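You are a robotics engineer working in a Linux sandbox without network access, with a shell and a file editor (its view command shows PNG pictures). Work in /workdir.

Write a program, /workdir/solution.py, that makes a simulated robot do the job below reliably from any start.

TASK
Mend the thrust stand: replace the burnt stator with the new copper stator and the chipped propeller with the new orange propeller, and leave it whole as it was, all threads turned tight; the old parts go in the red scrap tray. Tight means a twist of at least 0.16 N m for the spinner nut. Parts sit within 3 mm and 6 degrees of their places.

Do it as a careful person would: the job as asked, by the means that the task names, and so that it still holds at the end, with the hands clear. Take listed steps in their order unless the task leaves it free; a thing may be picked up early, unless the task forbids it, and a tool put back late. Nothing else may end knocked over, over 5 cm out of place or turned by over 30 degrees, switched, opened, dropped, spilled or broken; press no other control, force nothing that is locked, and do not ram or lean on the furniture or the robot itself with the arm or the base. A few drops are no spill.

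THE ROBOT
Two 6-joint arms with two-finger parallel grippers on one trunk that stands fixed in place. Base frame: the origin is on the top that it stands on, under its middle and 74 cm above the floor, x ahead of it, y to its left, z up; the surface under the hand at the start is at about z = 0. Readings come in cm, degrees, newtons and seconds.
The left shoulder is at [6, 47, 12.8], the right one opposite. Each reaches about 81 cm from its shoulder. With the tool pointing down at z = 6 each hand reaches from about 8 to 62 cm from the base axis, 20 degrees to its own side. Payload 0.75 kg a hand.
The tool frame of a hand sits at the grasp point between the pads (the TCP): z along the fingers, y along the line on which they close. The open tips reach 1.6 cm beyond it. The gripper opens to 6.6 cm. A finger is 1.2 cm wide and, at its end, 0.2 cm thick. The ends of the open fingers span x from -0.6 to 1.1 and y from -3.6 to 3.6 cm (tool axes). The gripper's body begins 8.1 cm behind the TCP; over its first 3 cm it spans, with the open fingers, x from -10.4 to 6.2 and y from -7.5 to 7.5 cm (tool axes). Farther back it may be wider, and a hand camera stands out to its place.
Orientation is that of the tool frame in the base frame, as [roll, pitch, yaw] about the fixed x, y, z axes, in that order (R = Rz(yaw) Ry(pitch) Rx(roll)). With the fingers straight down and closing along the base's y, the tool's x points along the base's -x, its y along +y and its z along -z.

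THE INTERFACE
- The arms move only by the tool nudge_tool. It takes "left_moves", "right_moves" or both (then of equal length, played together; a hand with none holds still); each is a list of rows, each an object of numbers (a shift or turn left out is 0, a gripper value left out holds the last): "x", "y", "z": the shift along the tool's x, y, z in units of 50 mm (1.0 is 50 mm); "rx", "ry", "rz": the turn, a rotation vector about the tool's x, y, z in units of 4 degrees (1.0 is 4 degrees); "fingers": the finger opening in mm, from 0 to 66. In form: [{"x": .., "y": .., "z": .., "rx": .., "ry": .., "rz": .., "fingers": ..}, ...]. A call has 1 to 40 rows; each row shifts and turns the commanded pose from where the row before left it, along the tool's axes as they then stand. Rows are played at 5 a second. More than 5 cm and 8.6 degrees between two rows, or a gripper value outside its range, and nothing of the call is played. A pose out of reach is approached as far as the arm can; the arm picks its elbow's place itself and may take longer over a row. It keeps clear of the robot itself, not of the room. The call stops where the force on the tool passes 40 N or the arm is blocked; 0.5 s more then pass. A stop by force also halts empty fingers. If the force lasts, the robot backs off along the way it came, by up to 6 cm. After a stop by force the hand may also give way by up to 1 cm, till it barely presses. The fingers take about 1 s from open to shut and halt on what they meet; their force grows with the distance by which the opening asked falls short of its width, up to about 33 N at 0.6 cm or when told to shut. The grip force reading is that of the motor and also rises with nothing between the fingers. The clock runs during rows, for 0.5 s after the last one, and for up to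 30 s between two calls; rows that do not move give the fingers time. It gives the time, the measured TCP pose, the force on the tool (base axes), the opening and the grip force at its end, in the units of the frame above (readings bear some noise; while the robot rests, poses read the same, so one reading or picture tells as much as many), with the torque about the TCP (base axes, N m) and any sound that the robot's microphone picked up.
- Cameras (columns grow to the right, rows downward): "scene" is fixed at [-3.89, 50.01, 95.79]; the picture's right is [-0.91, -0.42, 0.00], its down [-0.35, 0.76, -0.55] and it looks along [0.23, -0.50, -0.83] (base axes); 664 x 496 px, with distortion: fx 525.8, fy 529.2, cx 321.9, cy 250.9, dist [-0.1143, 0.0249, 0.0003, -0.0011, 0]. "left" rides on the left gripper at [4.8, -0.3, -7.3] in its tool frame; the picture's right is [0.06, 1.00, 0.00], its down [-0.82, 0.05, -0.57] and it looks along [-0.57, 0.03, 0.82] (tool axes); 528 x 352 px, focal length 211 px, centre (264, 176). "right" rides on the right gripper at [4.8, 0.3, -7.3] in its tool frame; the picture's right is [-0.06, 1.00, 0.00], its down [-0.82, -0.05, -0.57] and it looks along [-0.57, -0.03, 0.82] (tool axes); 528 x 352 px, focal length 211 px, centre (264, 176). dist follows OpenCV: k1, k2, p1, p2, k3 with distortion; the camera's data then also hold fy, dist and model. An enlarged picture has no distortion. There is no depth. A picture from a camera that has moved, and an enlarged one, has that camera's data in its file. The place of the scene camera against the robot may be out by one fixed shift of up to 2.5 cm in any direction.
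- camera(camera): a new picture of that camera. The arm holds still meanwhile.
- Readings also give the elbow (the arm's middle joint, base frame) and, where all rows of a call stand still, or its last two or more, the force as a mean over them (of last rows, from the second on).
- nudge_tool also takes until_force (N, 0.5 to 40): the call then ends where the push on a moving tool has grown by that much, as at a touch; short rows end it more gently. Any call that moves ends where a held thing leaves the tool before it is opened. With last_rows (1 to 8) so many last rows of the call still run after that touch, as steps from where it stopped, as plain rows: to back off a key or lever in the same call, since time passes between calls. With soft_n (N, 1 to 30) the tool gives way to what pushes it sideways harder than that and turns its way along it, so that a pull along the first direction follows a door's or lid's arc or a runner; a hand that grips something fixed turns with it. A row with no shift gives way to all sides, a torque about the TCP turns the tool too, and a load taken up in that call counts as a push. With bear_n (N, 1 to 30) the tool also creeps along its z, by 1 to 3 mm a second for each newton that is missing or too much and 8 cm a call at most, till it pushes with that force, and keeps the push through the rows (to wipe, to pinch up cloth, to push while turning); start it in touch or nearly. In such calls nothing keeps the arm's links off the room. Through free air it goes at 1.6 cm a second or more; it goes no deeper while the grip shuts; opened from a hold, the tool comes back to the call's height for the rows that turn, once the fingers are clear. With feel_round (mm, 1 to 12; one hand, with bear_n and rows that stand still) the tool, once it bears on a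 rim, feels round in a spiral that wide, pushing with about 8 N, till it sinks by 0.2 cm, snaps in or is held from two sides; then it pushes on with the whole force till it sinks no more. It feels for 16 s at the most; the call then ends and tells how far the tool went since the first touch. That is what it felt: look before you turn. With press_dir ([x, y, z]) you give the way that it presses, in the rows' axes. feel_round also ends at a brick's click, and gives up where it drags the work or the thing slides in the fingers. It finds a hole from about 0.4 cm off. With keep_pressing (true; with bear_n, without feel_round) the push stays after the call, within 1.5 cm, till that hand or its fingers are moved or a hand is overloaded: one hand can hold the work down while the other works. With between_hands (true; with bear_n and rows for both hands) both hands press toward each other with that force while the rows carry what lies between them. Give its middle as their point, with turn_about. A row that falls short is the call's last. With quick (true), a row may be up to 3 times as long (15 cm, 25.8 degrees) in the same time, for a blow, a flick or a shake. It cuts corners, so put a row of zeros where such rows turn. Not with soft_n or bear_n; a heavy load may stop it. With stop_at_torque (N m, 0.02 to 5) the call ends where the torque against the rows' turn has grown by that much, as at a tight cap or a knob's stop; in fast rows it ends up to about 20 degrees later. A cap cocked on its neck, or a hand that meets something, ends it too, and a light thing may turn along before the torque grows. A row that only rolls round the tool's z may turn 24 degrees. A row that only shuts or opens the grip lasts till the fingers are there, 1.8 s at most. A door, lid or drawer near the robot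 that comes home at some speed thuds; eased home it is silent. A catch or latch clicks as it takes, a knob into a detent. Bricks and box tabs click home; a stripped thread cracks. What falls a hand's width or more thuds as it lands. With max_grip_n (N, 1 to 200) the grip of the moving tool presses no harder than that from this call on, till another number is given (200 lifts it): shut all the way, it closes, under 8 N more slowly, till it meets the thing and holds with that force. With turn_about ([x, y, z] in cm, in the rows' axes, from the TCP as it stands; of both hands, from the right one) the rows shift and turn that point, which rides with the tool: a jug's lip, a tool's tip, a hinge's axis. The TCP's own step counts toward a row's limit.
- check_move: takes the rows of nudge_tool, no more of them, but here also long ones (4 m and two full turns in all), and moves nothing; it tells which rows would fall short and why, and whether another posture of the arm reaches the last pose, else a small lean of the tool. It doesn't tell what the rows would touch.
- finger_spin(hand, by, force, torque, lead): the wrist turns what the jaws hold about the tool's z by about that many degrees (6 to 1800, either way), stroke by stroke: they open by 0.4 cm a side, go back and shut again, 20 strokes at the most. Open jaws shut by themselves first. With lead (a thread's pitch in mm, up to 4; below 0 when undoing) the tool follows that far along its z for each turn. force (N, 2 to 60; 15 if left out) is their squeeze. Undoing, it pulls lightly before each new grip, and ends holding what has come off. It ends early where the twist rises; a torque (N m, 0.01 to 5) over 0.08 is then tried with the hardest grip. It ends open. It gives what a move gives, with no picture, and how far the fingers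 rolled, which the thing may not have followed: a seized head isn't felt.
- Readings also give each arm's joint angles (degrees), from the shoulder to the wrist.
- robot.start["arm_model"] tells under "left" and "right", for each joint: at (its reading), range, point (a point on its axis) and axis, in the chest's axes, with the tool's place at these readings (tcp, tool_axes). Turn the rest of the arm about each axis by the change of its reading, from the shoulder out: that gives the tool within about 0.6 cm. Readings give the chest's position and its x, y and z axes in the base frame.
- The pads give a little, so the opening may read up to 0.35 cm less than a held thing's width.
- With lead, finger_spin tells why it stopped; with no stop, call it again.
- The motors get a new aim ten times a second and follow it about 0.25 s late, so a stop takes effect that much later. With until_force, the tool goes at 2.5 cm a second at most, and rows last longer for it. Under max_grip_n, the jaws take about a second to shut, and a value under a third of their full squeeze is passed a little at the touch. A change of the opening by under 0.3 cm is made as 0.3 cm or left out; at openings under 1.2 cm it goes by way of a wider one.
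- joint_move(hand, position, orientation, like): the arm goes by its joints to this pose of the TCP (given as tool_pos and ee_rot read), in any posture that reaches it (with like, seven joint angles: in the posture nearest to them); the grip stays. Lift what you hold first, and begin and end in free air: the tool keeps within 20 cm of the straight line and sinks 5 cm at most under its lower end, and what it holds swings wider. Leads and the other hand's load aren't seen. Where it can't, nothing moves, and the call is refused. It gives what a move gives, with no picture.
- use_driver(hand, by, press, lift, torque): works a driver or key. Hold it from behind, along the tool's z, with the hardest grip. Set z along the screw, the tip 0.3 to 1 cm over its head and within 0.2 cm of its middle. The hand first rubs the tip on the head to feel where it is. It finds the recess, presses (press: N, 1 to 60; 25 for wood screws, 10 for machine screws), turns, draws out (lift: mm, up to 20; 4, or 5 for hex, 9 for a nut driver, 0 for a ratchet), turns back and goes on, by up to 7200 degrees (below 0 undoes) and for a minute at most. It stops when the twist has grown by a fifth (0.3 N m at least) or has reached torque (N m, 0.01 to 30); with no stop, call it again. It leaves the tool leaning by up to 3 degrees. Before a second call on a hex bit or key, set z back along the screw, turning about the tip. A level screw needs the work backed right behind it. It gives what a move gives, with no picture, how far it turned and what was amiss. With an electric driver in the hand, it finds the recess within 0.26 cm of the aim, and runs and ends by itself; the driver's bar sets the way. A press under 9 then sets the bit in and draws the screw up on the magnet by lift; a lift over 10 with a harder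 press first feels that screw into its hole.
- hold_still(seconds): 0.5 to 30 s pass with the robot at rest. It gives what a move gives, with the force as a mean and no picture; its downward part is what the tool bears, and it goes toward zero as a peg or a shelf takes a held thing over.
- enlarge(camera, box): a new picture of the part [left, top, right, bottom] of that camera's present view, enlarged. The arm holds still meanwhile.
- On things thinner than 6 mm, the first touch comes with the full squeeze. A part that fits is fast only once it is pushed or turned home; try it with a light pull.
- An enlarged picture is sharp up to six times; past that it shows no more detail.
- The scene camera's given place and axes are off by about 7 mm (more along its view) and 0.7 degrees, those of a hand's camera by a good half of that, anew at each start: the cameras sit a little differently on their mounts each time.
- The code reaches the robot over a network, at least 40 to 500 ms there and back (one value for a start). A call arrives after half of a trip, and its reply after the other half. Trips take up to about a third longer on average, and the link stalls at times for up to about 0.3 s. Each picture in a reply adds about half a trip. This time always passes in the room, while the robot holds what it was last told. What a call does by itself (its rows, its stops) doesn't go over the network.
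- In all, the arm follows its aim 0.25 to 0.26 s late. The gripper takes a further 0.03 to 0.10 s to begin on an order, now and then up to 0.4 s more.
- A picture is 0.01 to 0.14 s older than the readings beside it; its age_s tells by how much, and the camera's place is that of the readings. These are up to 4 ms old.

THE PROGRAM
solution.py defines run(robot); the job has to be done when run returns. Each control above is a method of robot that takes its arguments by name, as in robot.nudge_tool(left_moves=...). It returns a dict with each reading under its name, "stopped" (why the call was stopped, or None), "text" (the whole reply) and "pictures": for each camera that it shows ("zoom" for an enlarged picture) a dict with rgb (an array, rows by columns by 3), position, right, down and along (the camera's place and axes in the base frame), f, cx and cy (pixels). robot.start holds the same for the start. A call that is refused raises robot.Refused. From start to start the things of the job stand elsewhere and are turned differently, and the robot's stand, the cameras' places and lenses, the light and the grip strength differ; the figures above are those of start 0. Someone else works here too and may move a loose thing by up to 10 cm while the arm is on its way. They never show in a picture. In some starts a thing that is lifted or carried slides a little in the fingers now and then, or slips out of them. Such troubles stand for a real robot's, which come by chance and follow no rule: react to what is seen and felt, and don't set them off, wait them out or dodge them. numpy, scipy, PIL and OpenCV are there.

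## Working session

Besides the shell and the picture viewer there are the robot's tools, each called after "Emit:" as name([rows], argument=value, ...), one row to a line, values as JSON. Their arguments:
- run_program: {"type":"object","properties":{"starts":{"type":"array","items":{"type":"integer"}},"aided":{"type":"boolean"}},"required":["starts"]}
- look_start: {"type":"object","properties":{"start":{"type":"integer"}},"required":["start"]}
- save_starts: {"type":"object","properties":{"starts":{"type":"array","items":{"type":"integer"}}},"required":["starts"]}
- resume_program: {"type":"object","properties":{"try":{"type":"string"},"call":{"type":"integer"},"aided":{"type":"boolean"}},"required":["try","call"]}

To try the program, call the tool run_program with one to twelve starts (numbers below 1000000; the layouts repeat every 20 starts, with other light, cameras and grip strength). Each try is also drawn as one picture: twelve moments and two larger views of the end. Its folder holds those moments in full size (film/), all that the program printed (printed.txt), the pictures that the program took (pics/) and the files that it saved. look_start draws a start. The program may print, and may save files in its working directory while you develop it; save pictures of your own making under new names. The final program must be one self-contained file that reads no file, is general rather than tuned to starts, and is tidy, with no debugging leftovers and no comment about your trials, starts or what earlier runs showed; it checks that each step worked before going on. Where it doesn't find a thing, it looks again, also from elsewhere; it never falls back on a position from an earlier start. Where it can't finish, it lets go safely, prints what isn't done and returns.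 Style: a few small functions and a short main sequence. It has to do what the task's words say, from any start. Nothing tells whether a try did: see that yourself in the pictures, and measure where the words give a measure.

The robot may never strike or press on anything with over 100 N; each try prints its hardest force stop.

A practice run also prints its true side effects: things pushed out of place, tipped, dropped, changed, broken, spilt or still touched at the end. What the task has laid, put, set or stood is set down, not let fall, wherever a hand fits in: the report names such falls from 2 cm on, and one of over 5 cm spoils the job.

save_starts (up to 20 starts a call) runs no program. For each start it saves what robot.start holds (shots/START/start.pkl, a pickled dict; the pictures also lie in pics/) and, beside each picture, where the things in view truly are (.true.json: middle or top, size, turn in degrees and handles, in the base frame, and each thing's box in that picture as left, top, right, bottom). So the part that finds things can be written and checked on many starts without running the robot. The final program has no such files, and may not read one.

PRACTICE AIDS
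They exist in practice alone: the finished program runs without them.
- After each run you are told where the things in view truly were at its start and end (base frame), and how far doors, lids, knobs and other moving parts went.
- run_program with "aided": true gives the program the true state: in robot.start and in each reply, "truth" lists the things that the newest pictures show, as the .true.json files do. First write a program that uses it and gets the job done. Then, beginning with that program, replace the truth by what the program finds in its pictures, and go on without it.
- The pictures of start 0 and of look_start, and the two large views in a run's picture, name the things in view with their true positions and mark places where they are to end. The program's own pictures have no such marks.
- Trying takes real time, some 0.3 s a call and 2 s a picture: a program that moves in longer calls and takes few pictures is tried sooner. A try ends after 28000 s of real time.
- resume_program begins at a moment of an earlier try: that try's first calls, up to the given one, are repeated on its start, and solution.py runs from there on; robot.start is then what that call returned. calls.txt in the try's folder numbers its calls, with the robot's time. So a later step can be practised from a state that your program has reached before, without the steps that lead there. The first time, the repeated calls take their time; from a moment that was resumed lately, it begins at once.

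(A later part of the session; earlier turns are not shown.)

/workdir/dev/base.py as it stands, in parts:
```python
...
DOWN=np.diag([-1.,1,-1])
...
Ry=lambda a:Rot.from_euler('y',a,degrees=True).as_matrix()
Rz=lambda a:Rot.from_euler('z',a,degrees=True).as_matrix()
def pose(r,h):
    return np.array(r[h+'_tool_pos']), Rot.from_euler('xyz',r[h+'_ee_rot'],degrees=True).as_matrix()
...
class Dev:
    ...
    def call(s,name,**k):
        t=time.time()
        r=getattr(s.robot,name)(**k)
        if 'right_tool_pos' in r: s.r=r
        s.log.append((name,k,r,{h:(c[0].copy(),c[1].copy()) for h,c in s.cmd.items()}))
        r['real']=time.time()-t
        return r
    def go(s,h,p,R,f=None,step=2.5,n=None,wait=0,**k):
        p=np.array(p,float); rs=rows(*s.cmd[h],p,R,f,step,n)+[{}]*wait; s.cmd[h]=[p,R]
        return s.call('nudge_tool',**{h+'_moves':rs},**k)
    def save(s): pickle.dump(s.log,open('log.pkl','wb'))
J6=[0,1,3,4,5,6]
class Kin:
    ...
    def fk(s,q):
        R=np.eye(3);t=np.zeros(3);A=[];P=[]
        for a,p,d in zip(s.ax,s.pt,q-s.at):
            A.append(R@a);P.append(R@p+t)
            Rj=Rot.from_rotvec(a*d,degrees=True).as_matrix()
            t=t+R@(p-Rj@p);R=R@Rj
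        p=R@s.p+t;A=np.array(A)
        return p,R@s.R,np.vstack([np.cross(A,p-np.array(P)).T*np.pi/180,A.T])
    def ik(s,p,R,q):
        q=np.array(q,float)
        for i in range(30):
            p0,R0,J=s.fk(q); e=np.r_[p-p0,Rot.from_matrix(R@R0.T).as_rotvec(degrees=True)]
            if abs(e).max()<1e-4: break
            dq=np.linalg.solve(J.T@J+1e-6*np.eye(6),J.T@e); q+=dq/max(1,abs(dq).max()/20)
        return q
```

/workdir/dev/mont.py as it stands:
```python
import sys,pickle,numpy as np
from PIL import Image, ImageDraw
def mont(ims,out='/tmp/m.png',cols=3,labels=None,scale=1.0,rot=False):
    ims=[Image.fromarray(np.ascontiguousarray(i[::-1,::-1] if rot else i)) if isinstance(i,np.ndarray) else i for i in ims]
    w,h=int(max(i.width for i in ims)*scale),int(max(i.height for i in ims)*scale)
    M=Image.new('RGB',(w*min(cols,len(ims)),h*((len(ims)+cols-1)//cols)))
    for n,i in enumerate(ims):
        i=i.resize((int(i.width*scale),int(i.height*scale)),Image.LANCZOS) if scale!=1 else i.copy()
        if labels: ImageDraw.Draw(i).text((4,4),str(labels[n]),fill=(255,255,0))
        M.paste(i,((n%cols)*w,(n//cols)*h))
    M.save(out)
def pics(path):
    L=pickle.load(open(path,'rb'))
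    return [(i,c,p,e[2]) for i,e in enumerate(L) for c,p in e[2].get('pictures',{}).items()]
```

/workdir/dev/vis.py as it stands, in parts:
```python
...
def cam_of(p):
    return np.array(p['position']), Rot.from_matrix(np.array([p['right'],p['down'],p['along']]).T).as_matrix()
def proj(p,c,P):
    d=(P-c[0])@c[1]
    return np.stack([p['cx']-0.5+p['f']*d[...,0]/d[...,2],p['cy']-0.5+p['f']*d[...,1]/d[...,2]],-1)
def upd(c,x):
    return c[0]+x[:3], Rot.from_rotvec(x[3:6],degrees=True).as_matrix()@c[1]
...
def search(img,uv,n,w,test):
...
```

```bash
cd /workdir/dev; cat > calib.py <<'EOF'
from vis import *
out=pickle.load(open('poses.pkl','rb'))
def T(p,R): M=np.eye(4);M[:3,:3]=R;M[:3,3]=p;return M
def X(x): return T(x[:3],Rot.from_rotvec(x[3:6],degrees=True).as_matrix())
for s,(D,st) in out.items():
    K=Kin(st,'right'); D=[d for d in D[:14] if d['e']<0.2 and d['n']>110]
    st_full=pickle.load(open(f'/workdir/runs/005_start{s}/log.pkl','rb'))
    mount=np.linalg.inv(T(*pose(st,'right')))@T(*cam_of(st_full[0][2]['pictures']['right']))
    for d in D:
        t=T(*d['c0'])@np.linalg.inv(mount); d['q']=K.ik(t[:3,3],t[:3,:3],np.array(st_full[d['i']-1][2]['right_joint angles'])[J6]); d['t']=t
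        J=K.fk(d['q'])[2]; d['g']=J[2]*180/np.pi/50
    def model(d,x,kind):
        if kind=='world':
            t=d['t'].copy(); t[:3,:3]=X(x[:6])[:3,:3]@t[:3,:3]; t[:3,3]+=x[:3]
        else:
            q=d['q']+x[:6]
            if 'g' in kind: q=q+x[12:18]*d['g']
            t=T(*K.fk(q)[:2])
            if 'b' in kind: t[:3,3]+=x[18:21]
            if 'w' in kind: t[:3,:3]=X(np.r_[0,0,0,x[21:24]])[:3,:3]@t[:3,:3]
        return t@X(x[6:12])@mount
    for kind in('world','j','jg','jb','jgb','jw','jgbw'):
        def E(x):
            o=[]
            for d in D:
                c=model(d,x,kind); e=np.r_[c[:3,3]-d['c'][0],Rot.from_matrix(c[:3,:3]@d['c'][1].T).as_rotvec(degrees=True)]; o.append(e)
            return np.array(o)
        def F(x):
            return np.r_[np.concatenate([np.linalg.cholesky(np.linalg.inv(np.linalg.inv(d['H'])*0.6**2+np.diag([.03]*3+[.03]*3)**2)).T@e for d,e in zip(D,E(x))]),x*0.2]
        r=least_squares(F,np.zeros(24),loss='soft_l1'); e=E(r.x)
        print(s,len(D),kind.ljust(5),'%.0f'%r.cost,np.median(abs(e),0),r.x[:12],r.x[12:][abs(r.x[12:])>1e-6])
EOF
python3 calib.py
```

```text
0 12 world 143 [ 0.13  0.06  0.07  0.19  0.18  0.07] [-0.43  1.00 -2.22  1.14 -2.51  1.18  0.56 -0.22 -2.57 -0.25  0.11  0.73] []
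0 12 j     90 [ 0.07  0.20  0.06  0.11  0.14  0.07] [ 1.69 -0.39  1.49 -1.31 -3.24  0.57  0.58 -0.20 -0.81 -0.19 -0.18  0.57] []
0 12 jg    83 [ 0.06  0.20  0.04  0.12  0.20  0.07] [ 1.70 -0.52  1.79 -1.33 -3.02  0.57  0.57 -0.19 -0.69 -0.18 -0.15  0.57] [-0.13  0.89 -2.38  0.73  0.00]
0 12 jb    48 [ 0.04  0.05  0.05  0.07  0.10  0.04] [ 0.43  0.50  0.34 -1.23 -3.15 -0.04  0.56 -0.19 -0.78 -0.06 -0.15 -0.04] [-1.08  0.03  0.13]
0 12 jgb   42 [ 0.05  0.04  0.04  0.06  0.09  0.04] [ 0.51  2.56 -1.00 -1.25 -2.96 -0.00  0.52 -0.18 -0.68 -0.04 -0.11 -0.00] [ 1.75 -1.09  0.22  0.59  0.02 -1.17 -0.17  0.25]
0 12 jw    87 [ 0.07  0.16  0.05  0.08  0.16  0.03] [ 1.52 -0.48  1.47 -0.86 -3.30  1.14  0.57 -0.22 -0.73 -0.27 -0.11  1.14] [-0.51 -0.37  1.25]
0 12 jgbw  35 [ 0.04  0.05  0.04  0.05  0.10  0.03] [ 0.17  2.48 -0.80 -0.56 -3.20  0.33  0.49 -0.21 -0.58 -0.16  0.02  0.33] [ 1.45 -0.78  1.18 -0.63  0.02 -1.30 -0.23  0.52 -0.52 -0.69  0.93]
5 12 world 90 [ 0.09  0.06  0.11  0.23  0.17  0.03] [ 0.33 -0.97  1.40 -2.47  2.25  2.48  0.15  0.27  1.17 -0.14  0.25 -2.31] []
5 12 j     70 [ 0.07  0.04  0.06  0.13  0.18  0.05] [-1.17  0.95 -0.67  0.37  2.96 -2.94  0.19  0.18 -0.54 -0.08  0.38 -2.94] []
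5 12 jg    62 [ 0.07  0.05  0.08  0.11  0.17  0.04] [-1.18  1.88 -1.42  0.36  2.86 -2.95  0.20  0.19 -0.60 -0.06  0.40 -2.95] [ 1.06 -1.42  1.82  4.05  0.00]
5 12 jb    49 [ 0.08  0.06  0.06  0.13  0.21  0.04] [-0.06  0.77  0.10  0.48  2.32 -2.40  0.20  0.26  0.02 -0.03  0.39 -2.40] [ 0.80 -0.49  0.82]
5 12 jgb   42 [ 0.10  0.03  0.09  0.08  0.16  0.05] [-0.10  3.19 -1.15  0.54  2.34 -2.41  0.19  0.29  0.40  0.04  0.33 -2.41] [ 1.99 -0.89 -1.16  0.57  0.00  0.63 -0.75  1.37]
5 12 jw    61 [ 0.07  0.03  0.08  0.11  0.14  0.05] [-1.28  0.18 -0.21  0.64  2.15 -2.51  0.19  0.18 -0.23 -0.16  0.35 -2.51] [-1.14  0.42  0.97]
5 12 jgbw  39 [ 0.08  0.04  0.09  0.11  0.15  0.03] [-0.09  2.69 -0.75  0.60  2.05 -3.23  0.19  0.27  0.58 -0.02  0.34 -3.23] [ 1.71 -0.78 -0.03 -3.27 -0.00  0.68 -0.71  1.53 -0.37 -0.02 -1.64]
10 12 world 68 [ 0.09  0.04  0.07  0.06  0.17  0.08] [ 0.25  0.02  0.38 -2.19 -1.50  1.04  0.20  0.01 -0.10 -0.13 -0.31  1.57] []
10 12 j     35 [ 0.04  0.08  0.06  0.13  0.07  0.03] [ 0.53  0.78 -0.03 -2.11  0.20  0.44  0.26  0.02 -1.03  0.16 -0.56  0.44] []
10 12 jg    27 [ 0.01  0.07  0.05  0.11  0.07  0.05] [ 0.58  1.76 -1.05 -2.16  0.32  0.47  0.25  0.00 -1.00  0.15 -0.54  0.47] [ 1.03 -1.43  1.59  0.97 -0.00]
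10 12 jb    25 [ 0.04  0.07  0.04  0.13  0.06  0.04] [ 0.69  0.34  0.56 -2.09  0.09  0.52  0.29  0.00 -0.82  0.15 -0.60  0.52] [ 0.25  0.15  0.19]
10 12 jgb   23 [ 0.04  0.07  0.06  0.08  0.08  0.03] [ 0.79  1.49 -0.27 -2.12  0.18  0.57  0.27  0.01 -0.78  0.15 -0.58  0.57] [ 0.95 -0.76  0.37 -0.06 -0.00  0.22  0.00  0.27]
10 12 jw    27 [ 0.06  0.08  0.06  0.15  0.10  0.06] [ 0.45  0.47 -0.16 -1.79  0.12  0.16  0.23  0.00 -0.74  0.07 -0.47  0.16] [-0.70 -0.10 -0.51]
10 12 jgbw  20 [ 0.03  0.06  0.06  0.07  0.05  0.06] [ 0.56  0.75 -0.18 -1.74  0.04  0.56  0.24 -0.01 -0.77  0.05 -0.48  0.55] [ 0.40 -0.72  0.95  0.50 -0.00  0.16  0.07  0.12 -0.57 -0.24  0.16]
14 12 world 109 [ 0.04  0.08  0.11  0.24  0.15  0.07] [ 0.35 -0.53  0.40 -2.40  1.09 -2.08  0.31  0.11  0.19 -0.13 -0.33 -3.75] []
14 12 j     79 [ 0.07  0.06  0.09  0.08  0.11  0.05] [-0.69  1.19 -1.16 -0.12  2.48 -1.19  0.38  0.17 -0.57 -0.05 -0.28 -1.19] []
14 12 jg    67 [ 0.05  0.05  0.09  0.09  0.14  0.04] [-0.66  3.22 -1.64 -0.12  2.67 -1.16  0.36  0.16 -0.57 -0.03 -0.27 -1.16] [ 1.94 -0.35  1.73 -2.30 -0.00]
14 12 jb    63 [ 0.04  0.06  0.09  0.16  0.06  0.04] [-0.21  0.63 -0.59 -0.05  2.57 -0.96  0.41  0.16 -0.37 -0.10 -0.35 -0.96] [ 0.52  0.08  0.02]
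14 12 jgb   57 [ 0.05  0.03  0.09  0.10  0.12  0.03] [-0.12  3.69 -1.07  0.01  2.57 -0.90  0.38  0.17 -0.20 -0.04 -0.36 -0.90] [ 2.46  0.29  0.17 -3.81 -0.00  0.49 -0.20  0.44]
14 12 jw    63 [ 0.06  0.03  0.08  0.07  0.16  0.08] [-0.83  0.76 -1.15  0.46  2.14 -1.62  0.30  0.13 -0.24 -0.19 -0.13 -1.62] [-1.14 -0.28 -0.82]
14 12 jgbw  50 [ 0.03  0.02  0.09  0.08  0.12  0.05] [-0.32  2.48 -1.17  0.38  2.45 -1.15  0.35  0.15 -0.16 -0.18 -0.18 -1.15] [ 1.38  0.05  0.44 -1.63 -0.00  0.41 -0.15  0.37 -0.52 -0.41 -0.36]
16 12 world 140 [ 0.06  0.06  0.13  0.17  0.19  0.24] [-0.23 -0.05 -0.97  1.62  2.19 -1.81 -0.05 -0.25 -1.33  0.15  0.02  0.85] []
16 12 j     78 [ 0.12  0.09  0.13  0.12  0.30  0.03] [-0.90 -0.49  0.90  2.67 -0.74  1.04 -0.04 -0.28 -0.38  0.03  0.17  1.04] []
16 12 jg    72 [ 0.11  0.09  0.12  0.12  0.29  0.04] [-0.88 -0.91  0.27  2.65 -0.76  1.04 -0.05 -0.27 -0.36  0.04  0.19  1.04] [-0.41 -1.10 -1.72  4.56  0.00]
16 12 jb    61 [ 0.11  0.05  0.10  0.09  0.32  0.04] [-0.87  0.37  0.47  2.70 -1.29  1.05 -0.10 -0.23 -0.41  0.06  0.22  1.05] [-0.22 -0.49  0.46]
16 12 jgb   55 [ 0.10  0.06  0.11  0.10  0.28  0.04] [-0.83  2.06 -2.00  2.67 -1.13  1.08 -0.12 -0.21 -0.32  0.10  0.24  1.08] [ 1.16 -2.98  0.32  2.01  0.00 -0.30 -0.68  0.67]
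16 12 jw    74 [ 0.12  0.11  0.13  0.12  0.28  0.04] [-0.87 -0.46  1.08  2.61 -0.88  1.61 -0.02 -0.28 -0.50  0.04  0.12  1.61] [ 0.13  0.01  1.13]
16 12 jgbw  51 [ 0.08  0.05  0.11  0.07  0.23  0.05] [-0.97  2.43 -1.81  2.78 -1.37  1.71 -0.10 -0.22 -0.42  0.10  0.19  1.72] [ 1.34 -2.85  1.56 -1.28  0.00 -0.42 -0.71  0.79  0.04 -0.11  1.41]
7 4 world 103 [ 0.41  0.03  0.02  0.16  1.13  0.58] [ -0.05  -0.70  -1.22  10.64   2.69 -11.93  -1.44   0.97  -1.36   1.64   5.34  -8.80] []
7 4 j     93 [ 0.21  0.12  0.18  0.24  0.06  0.48] [-0.68 -2.64  3.36  4.26 -5.35  0.93  0.34  0.43 -0.22 -0.20  0.71  0.93] []
7 4 jg    78 [ 0.13  0.13  0.09  0.28  0.25  0.04] [ 0.59 -6.57  9.21  3.07 -6.15  1.62  0.51 -0.20 -0.11 -1.47  0.24  1.62] [-3.40  7.80 -2.75 -0.42  0.00]
7 4 jb    69 [ 0.06  0.15  0.39  0.41  0.16  0.05] [-0.42 -4.37  2.45  3.78 -4.92  1.23 -0.62 -0.44 -0.61 -2.03  2.12  1.23] [-0.80 -0.75 -2.24]
7 4 jgb   60 [ 0.14  0.03  0.11  0.15  0.34  0.06] [-0.27 -8.39 -1.13  3.64 -5.17  1.28 -0.78 -0.69 -1.22 -2.58  2.41  1.28] [-3.98 -6.43  5.17  7.03  0.00 -0.86 -0.78 -3.33]
7 4 jw    82 [ 0.35  0.04  0.23  0.20  0.22  0.09] [-0.09 -3.05  5.10  4.34 -4.24 -0.07 -0.29 -0.75 -0.79 -2.34  2.64 -0.07] [ 3.41 -3.50 -3.02]
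7 4 jgbw  50 [ 0.02  0.05  0.08  0.14  0.04  0.03] [ 1.66 -5.75 -1.54  3.35 -4.22  1.32 -1.47 -0.05 -0.24 -1.31  4.61  1.31] [-2.66 -9.49 -3.34 14.99  0.00  1.11 -2.11 -0.63  5.44 -1.28 -1.85]
```

```bash
cd /workdir
cat dev/base.py > solution.py; cat >> solution.py <<'EOF'
def run(robot):
    d=Dev(robot)
    try:
        d.go('left',[28,38,20],DOWN)
        d.go('right',[25,-35,20],DOWN)
        for h in('left','right'):
            d.go(h,d.cmd[h][0],Rz(0)@Ry(12)@DOWN)
            for f in (66,44,22,0):
                d.go(h,d.cmd[h][0],d.cmd[h][1],f,wait=5); d.call('camera',camera=h); d.call('enlarge',camera=h,box=[159,90,369,230])
            d.go(h,d.cmd[h][0],DOWN,66)
        d.go('left',[26,9,24],Rz(0)@DOWN,40)
        d.go('right',[26,-16,24],Rz(90)@DOWN)
        d.go('right',[26,-14,20],Rz(90)@Ry(-55)@DOWN)
        d.call('camera',camera='right'); d.call('enlarge',camera='right',box=[159,60,369,200])
        d.go('left',[26,9,24],Rz(-90)@DOWN,40)
        d.call('camera',camera='right'); d.call('enlarge',camera='right',box=[159,60,369,200])
        d.call('camera',camera='scene')
    finally: d.save()
EOF
```

```text
(no output)
```

Emit:
run_program(starts=[2,8,17,19])

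```text
start 2: the program ran to its end; ended at 39 s after 39 calls; force stops 0; side effects: none; picture: runs/006_start2/film.png
truly, at the start (base frame, cm): new copper stator middle [24.6, -16.4, 1.2], turned -163.0 degrees; motor bell middle [25.0, 2.0, 8.5], turned -90.0 degrees; knurled drive hub middle [25.0, 2.0, 10.7], turned -90.0 degrees; new orange propeller middle [27.2, -30.2, 0.6], turned 174.0 degrees; red prop washer middle [25.0, 2.0, 12.8], turned -90.0 degrees; spinner nut middle [25.0, 2.0, 14.9], turned -90.0 degrees; burnt stator middle [25.0, 2.0, 7.8], turned -90.0 degrees; chipped propeller middle [25.0, 2.0, 11.9], turned -90.0 degrees; red scrap tray top [30.5, 29.5, 0.4], turned -91.0 degrees; red scrap tray middle [30.5, 29.5, 1.5], turned -91.0 degrees; thrust stand leaflet middle [54.7, -8.5, 13.3], turned -88.0 degrees
truly, at the end (base frame, cm): new copper stator middle [24.6, -16.4, 1.2], turned -163.0 degrees; motor bell middle [25.0, 2.0, 8.5], turned -90.0 degrees; knurled drive hub middle [25.0, 2.0, 10.7], turned -90.0 degrees; new orange propeller middle [27.2, -30.2, 0.6], turned 174.0 degrees; red prop washer middle [25.0, 2.0, 12.8], turned -90.0 degrees; spinner nut middle [25.0, 2.0, 14.9], turned -90.0 degrees; chipped propeller middle [25.0, 2.0, 11.9], turned -90.0 degrees; red scrap tray top [30.5, 29.5, 0.4], turned -91.0 degrees; red scrap tray middle [30.5, 29.5, 1.5], turned -91.0 degrees; thrust stand leaflet middle [54.7, -8.5, 13.3], turned -88.0 degrees

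start 8: the program ran to its end; ended at 64 s after 39 calls; force stops 0; side effects: none; picture: runs/006_start8/film.png
truly, at the start (base frame, cm): new copper stator middle [45.2, -15.8, 1.2], turned 98.0 degrees; motor bell middle [35.0, -3.0, 8.5], turned -90.0 degrees; knurled drive hub middle [35.0, -3.0, 10.7], turned -90.0 degrees; new orange propeller middle [24.5, -28.1, 0.6], turned 124.0 degrees; red prop washer middle [35.0, -3.0, 12.8], turned -90.0 degrees; spinner nut middle [35.0, -3.0, 14.9], turned -90.0 degrees; burnt stator middle [35.0, -3.0, 7.8], turned -90.0 degrees; chipped propeller middle [35.0, -3.0, 11.9], turned -90.0 degrees; red scrap tray top [27.5, 25.0, 0.4], turned -70.0 degrees; red scrap tray middle [27.5, 25.0, 1.5], turned -70.0 degrees; thrust stand leaflet middle [65.0, -4.5, 13.3], turned -84.0 degrees
truly, at the end (base frame, cm): new copper stator middle [45.2, -15.8, 1.2], turned 98.0 degrees; motor bell middle [35.0, -3.0, 8.5], turned -90.0 degrees; knurled drive hub middle [35.0, -3.0, 10.7], turned -90.0 degrees; new orange propeller middle [24.5, -28.1, 0.6], turned 124.0 degrees; red prop washer middle [35.0, -3.0, 12.8], turned -90.0 degrees; spinner nut middle [35.0, -3.0, 14.9], turned -90.0 degrees; chipped propeller middle [35.0, -3.0, 11.9], turned -90.0 degrees; red scrap tray top [27.5, 25.0, 0.4], turned -70.0 degrees; red scrap tray middle [27.5, 25.0, 1.5], turned -70.0 degrees; thrust stand leaflet middle [65.0, -4.5, 13.3], turned -84.0 degrees

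start 17: the program ran to its end; ended at 45 s after 39 calls; force stops 0; side effects: none; picture: runs/006_start17/film.png
truly, at the start (base frame, cm): new copper stator middle [51.2, -25.8, 1.2], turned 79.0 degrees; motor bell middle [35.0, -3.0, 8.5], turned -90.0 degrees; knurled drive hub middle [35.0, -3.0, 10.7], turned -90.0 degrees; new orange propeller middle [31.5, -18.2, 0.6], turned 157.0 degrees; red prop washer middle [35.0, -3.0, 12.8], turned -90.0 degrees; spinner nut middle [35.0, -3.0, 14.9], turned -90.0 degrees; burnt stator middle [35.0, -3.0, 7.8], turned -90.0 degrees; chipped propeller middle [35.0, -3.0, 11.9], turned -90.0 degrees; red scrap tray top [34.9, 30.6, 0.4], turned -120.0 degrees; red scrap tray middle [34.9, 30.6, 1.5], turned -120.0 degrees; thrust stand leaflet middle [63.2, 2.9, 13.3], turned -94.0 degrees
truly, at the end (base frame, cm): new copper stator middle [51.2, -25.8, 1.2], turned 79.0 degrees; motor bell middle [35.0, -3.0, 8.5], turned -90.0 degrees; knurled drive hub middle [35.0, -3.0, 10.7], turned -90.0 degrees; new orange propeller middle [31.5, -18.2, 0.6], turned 157.0 degrees; red prop washer middle [35.0, -3.0, 12.8], turned -90.0 degrees; spinner nut middle [35.0, -3.0, 14.9], turned -90.0 degrees; chipped propeller middle [35.0, -3.0, 11.9], turned -90.0 degrees; red scrap tray top [34.9, 30.6, 0.4], turned -120.0 degrees; red scrap tray middle [34.9, 30.6, 1.5], turned -120.0 degrees; thrust stand leaflet middle [63.2, 2.9, 13.3], turned -94.0 degrees

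start 19: the program ran to its end; ended at 48 s after 39 calls; force stops 0; side effects: none; picture: runs/006_start19/film.png
truly, at the start (base frame, cm): new copper stator middle [26.2, -23.3, 1.2], turned -33.0 degrees; motor bell middle [35.0, -3.0, 8.5], turned -90.0 degrees; knurled drive hub middle [35.0, -3.0, 10.7], turned -90.0 degrees; new orange propeller middle [23.8, -33.8, 0.6], turned -156.0 degrees; red prop washer middle [35.0, -3.0, 12.8], turned -90.0 degrees; spinner nut middle [35.0, -3.0, 14.9], turned -90.0 degrees; burnt stator middle [35.0, -3.0, 7.8], turned -90.0 degrees; chipped propeller middle [35.0, -3.0, 11.9], turned -90.0 degrees; red scrap tray top [33.5, 24.9, 0.4], turned -80.0 degrees; red scrap tray middle [33.5, 24.9, 1.5], turned -80.0 degrees
truly, at the end (base frame, cm): new copper stator middle [26.2, -23.3, 1.2], turned -33.0 degrees; motor bell middle [35.0, -3.0, 8.5], turned -90.0 degrees; knurled drive hub middle [35.0, -3.0, 10.7], turned -90.0 degrees; new orange propeller middle [23.8, -33.8, 0.6], turned -156.0 degrees; red prop washer middle [35.0, -3.0, 12.8], turned -90.0 degrees; spinner nut middle [35.0, -3.0, 14.9], turned -90.0 degrees; chipped propeller middle [35.0, -3.0, 11.9], turned -90.0 degrees; red scrap tray top [33.5, 24.9, 0.4], turned -80.0 degrees; red scrap tray middle [33.5, 24.9, 1.5], turned -80.0 degrees; thrust stand leaflet middle [65.7, -0.4, 13.3], turned -88.0 degrees
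```

```bash
cd /workdir; python3 -c "
import sys; sys.path.insert(0,'dev')
from mont import *
P=pics('runs/006_start8/log.pkl')
P=[p for p in P[3:] if p[1]=='zoom']+[P[-3],P[-1]]
mont([p[2]['rgb'] for p in P],labels=[p[0] for p in P])
"
```

```text
(no output)
```

View /tmp/m.png

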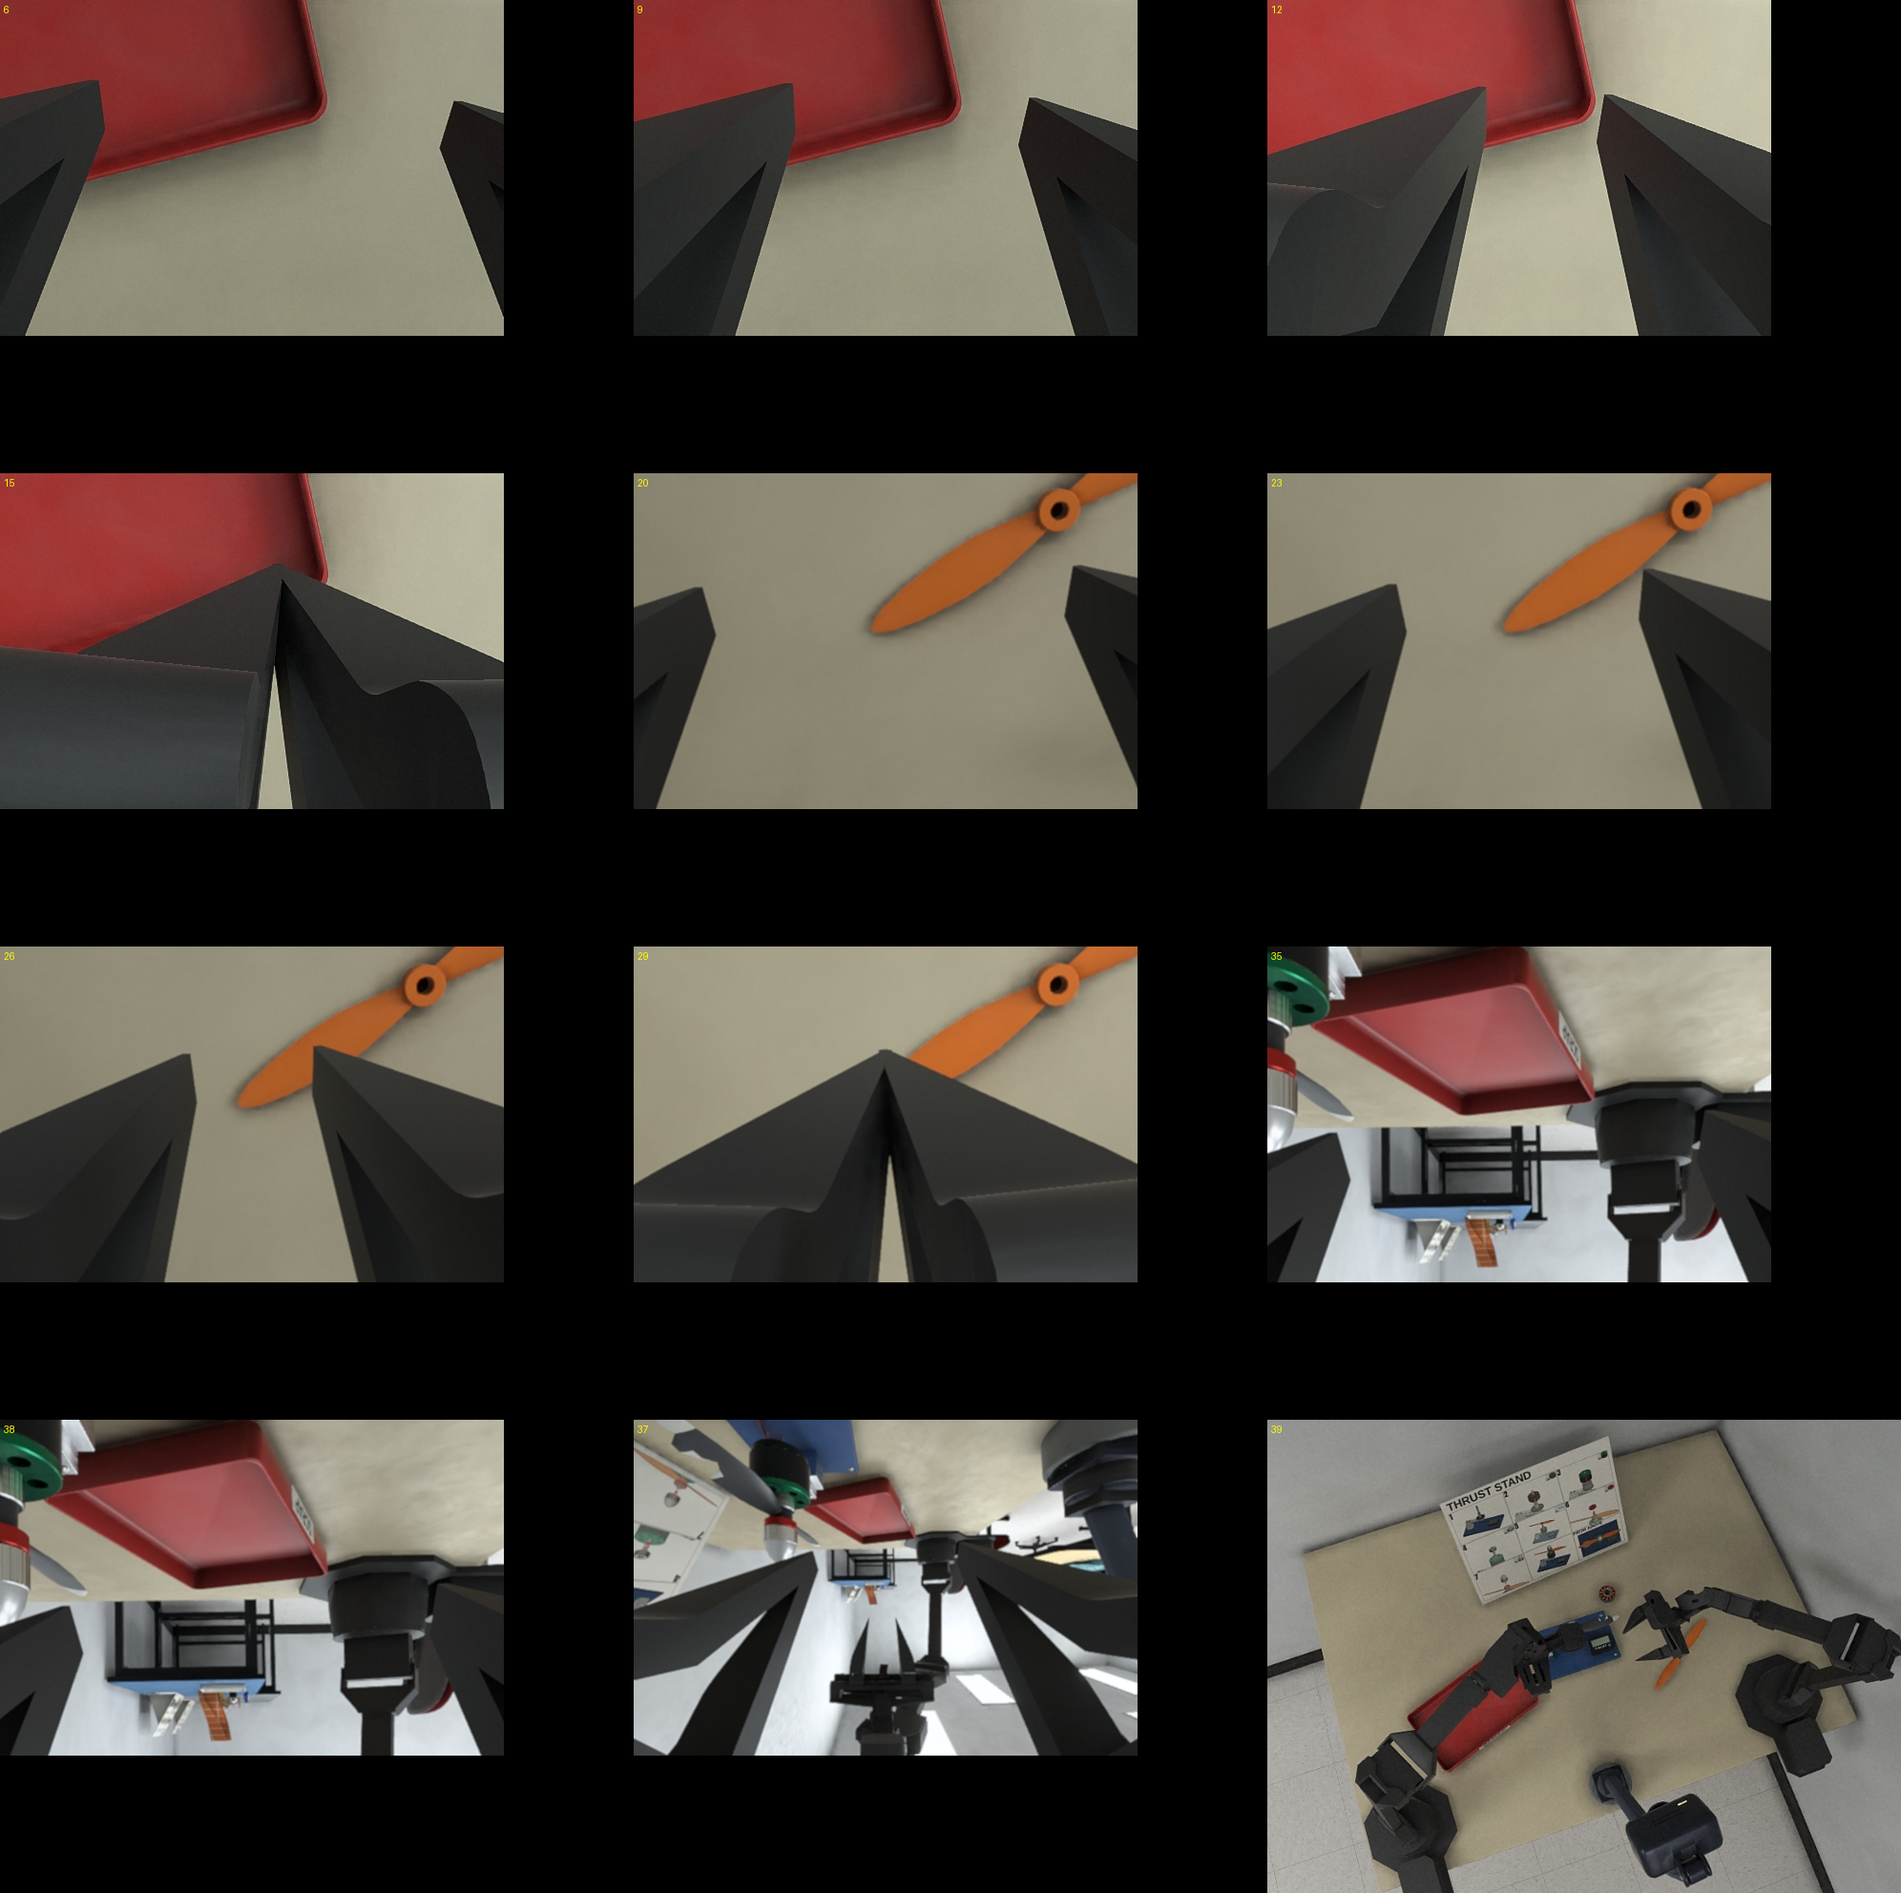

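```bash
cd /workdir/dev; cat > fing.py <<'EOF'
from vis import *
from mont import *
def T(p,R): M=np.eye(4);M[:3,:3]=R;M[:3,3]=p;return M
# model: per finger polyline  E (near long edge) - A - B - F (far long edge); y offsets from half gap
def segs(m,gap,mount):
    A,B,dE,dF=m[0:3],m[3:6],np.r_[m[6:8],-1],np.r_[m[8:10],-1]
    t=np.linspace(0.15,0.85,8)[:,None]; u=np.linspace(0.15,1,14)[:,None]; out=[]
    for s in(-1,1):
        f=lambda P:P*[1,s,1]+[0,s*gap/2,0]
        A2=A+[0,m[10],0]
        for P,d in((A+(B-A)*t,B-A),(B+dF*u*2.5,dF),(A2+dE*u*1.5,-dE)):
            out.append((f(P),np.tile(d*[1,s,1]*s,(len(P),1))))
    return [np.vstack(a) for a in zip(*out)]
isdark=lambda i,o:(i.max(-1)<90)&(o.max(-1)>i.max(-1)+35)
def obs(d,m,w):
    P,Tn=segs(m,d['gap'],None); c=d['c'](); uv=proj(d['p'],c,P); t=proj(d['p'],c,P+.01*Tn)-uv; n=np.stack([-t[:,1],t[:,0]],1); n/=np.linalg.norm(n,axis=1,keepdims=True)
    q,ok=search(d['img'],uv,n,w*d['p']['f']/211,isdark); return q,n,ok
G=[];D=[]
def add(st,h,lst):
    M=np.linalg.inv(T(*pose(st,h)))@T(*cam_of(st['pictures'][h])); g=dict(c0=(M[:3,3],M[:3,:3]),x=np.zeros(6),h=h); G.append(g)
    for p,gap in lst: D.append(dict(p=p,gap=gap,img=p['rgb'].astype(np.float32),g=len(G)-1,c=lambda g=g:upd(g['c0'],g['x'])))
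for s in(2,8,17,19):
    L=pickle.load(open(f'/workdir/runs/006_start{s}/log.pkl','rb'))
    for h,idx in(('left',(6,9,12)),('right',(20,23,26))): add(L[0][2],h,[(L[i][2]['pictures']['zoom'],L[i-2][2][h+'_finger_gap']) for i in idx])
for s in range(20):
    if s in(2,8,17,19): continue
    st=pickle.load(open(f'/workdir/shots/{s}/start.pkl','rb'))
    for h in('left','right'): add(st,h,[(st['pictures'][h],st[h+'_finger_gap'])])
m=np.array([.55,0,1.6,-.55,0,1.6,0.1,0.5,-0.25,0.05,0.1])
from scipy.sparse import lil_matrix
for w in(16,12,8,5,3,2,1.5,1.5):
    O=[obs(d,m,w) for d in D]
    def F(x):
        o=[]
        for d,(q,n,ok) in zip(D,O):
            P,_=segs(x[:11],d['gap'],None); o.append((((proj(d['p'],upd(G[d['g']]['c0'],x[11+6*d['g']:17+6*d['g']]),P)-q)*n).sum(1))[ok]*(211/d['p']['f'])**.5)
        return np.concatenate(o+[x[11:]*np.tile([1,1,1,1.,1.,1.],len(G))*0.7,(x[:11]-m)*.3])
    ns=[o[2].sum() for o in O]; Sp=lil_matrix((sum(ns)+6*len(G)+11,11+6*len(G))); a=0
    for d,n in zip(D,ns): Sp[a:a+n,:11]=1;Sp[a:a+n,11+6*d['g']:17+6*d['g']]=1;a+=n
    for k in range(6*len(G)): Sp[a+k,11+k]=1
    for k in range(11): Sp[a+6*len(G)+k,k]=1
    r=least_squares(F,np.r_[m,np.concatenate([g['x'] for g in G])],jac_sparsity=Sp,loss='soft_l1',f_scale=w/5,max_nfev=30)
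    m=r.x[:11]
    for k,g in enumerate(G): g['x']=r.x[11+6*k:17+6*k]
    print(w,m,np.median(abs(r.fun)),sum(ns))
X=np.array([g['x'] for g in G]); print(X.mean(0),X.std(0)); print(X[:12]); print(G[0]['c0'],G[1]['c0'])
ims=[]
for d,(q,n,ok) in list(zip(D,O))[3:9]+list(zip(D,O))[24:27]:
    im=d['p']['rgb'].copy()
    for u in proj(d['p'],d['c'](),segs(m,d['gap'],None)[0]): cv2.circle(im,tuple(np.int32(u+.5)),1,(0,255,0),-1)
    for u in q[ok]: cv2.circle(im,tuple(np.int32(u+.5)),1,(255,255,0),-1)
    ims.append(im)
mont(ims)
EOF
python3 fing.py
```

```text
16 [ 0.63  0.00  1.90 -0.31 -0.01  1.38  0.20  0.43 -0.39  0.11  0.24] 0.287284692453723 3560
12 [ 0.74  0.01  1.81 -0.21 -0.02  1.70  0.17  0.53 -0.37  0.10  0.06] 0.1555811485695432 3746
8 [ 0.74  0.00  1.75 -0.24 -0.01  1.70  0.18  0.50 -0.37  0.10  0.15] 0.13835813524709265 3809
5 [ 0.74  0.00  1.73 -0.23 -0.01  1.69  0.20  0.45 -0.37  0.10  0.17] 0.12846984892871732 3785
3 [ 0.76  0.00  1.71 -0.20 -0.01  1.67  0.20  0.43 -0.37  0.10  0.19] 0.12025493116585903 3759
2 [ 0.78  0.00  1.69 -0.19 -0.01  1.66  0.20  0.43 -0.37  0.10  0.19] 0.11472076310018162 3755
1.5 [ 0.79  0.00  1.68 -0.19 -0.01  1.65  0.20  0.44 -0.36  0.10  0.18] 0.11730485430981331 3742
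1.5 [ 0.79  0.00  1.68 -0.19 -0.01  1.65  0.20  0.44 -0.37  0.10  0.18] 0.11366811586557204 3736
[-0.02  0.09  0.04 -0.05  0.00  0.15] [ 0.39  0.24  0.47  0.47  0.28  0.91]
[[ 0.10  0.32  0.03 -0.10 -0.45 -0.48]
 [ 0.25  0.42 -0.21  0.34 -0.02  0.65]
 [-0.40 -0.42  0.12 -0.01  0.09  0.07]
 [-0.45  0.06  0.64  0.07  0.08  0.21]
 [-0.07  0.08  0.88  0.02 -0.41  0.16]
 [ 0.14  0.18  0.02 -0.20  0.15 -0.04]
 [-0.02  0.18  0.17 -0.06 -0.49 -0.16]
 [-0.25 -0.07  0.56  0.35 -0.39 -0.03]
 [ 0.47  0.07 -0.36 -0.39 -0.09 -0.24]
 [ 0.46 -0.16 -0.33 -0.08 -0.04  0.44]
 [ 0.42  0.30  0.16 -0.98  0.13 -0.04]
 [-0.28  0.29  0.32  0.29  0.55  0.33]]
(array([ 4.76, -0.27, -7.37]), array([[ 0.06, -0.82, -0.57],
       [ 1.00,  0.05,  0.03],
       [ 0.00, -0.58,  0.82]])) (array([ 4.65,  0.20, -7.35]), array([[-0.06, -0.82, -0.57],
       [ 1.00, -0.05, -0.04],
       [ 0.00, -0.58,  0.82]]))
```

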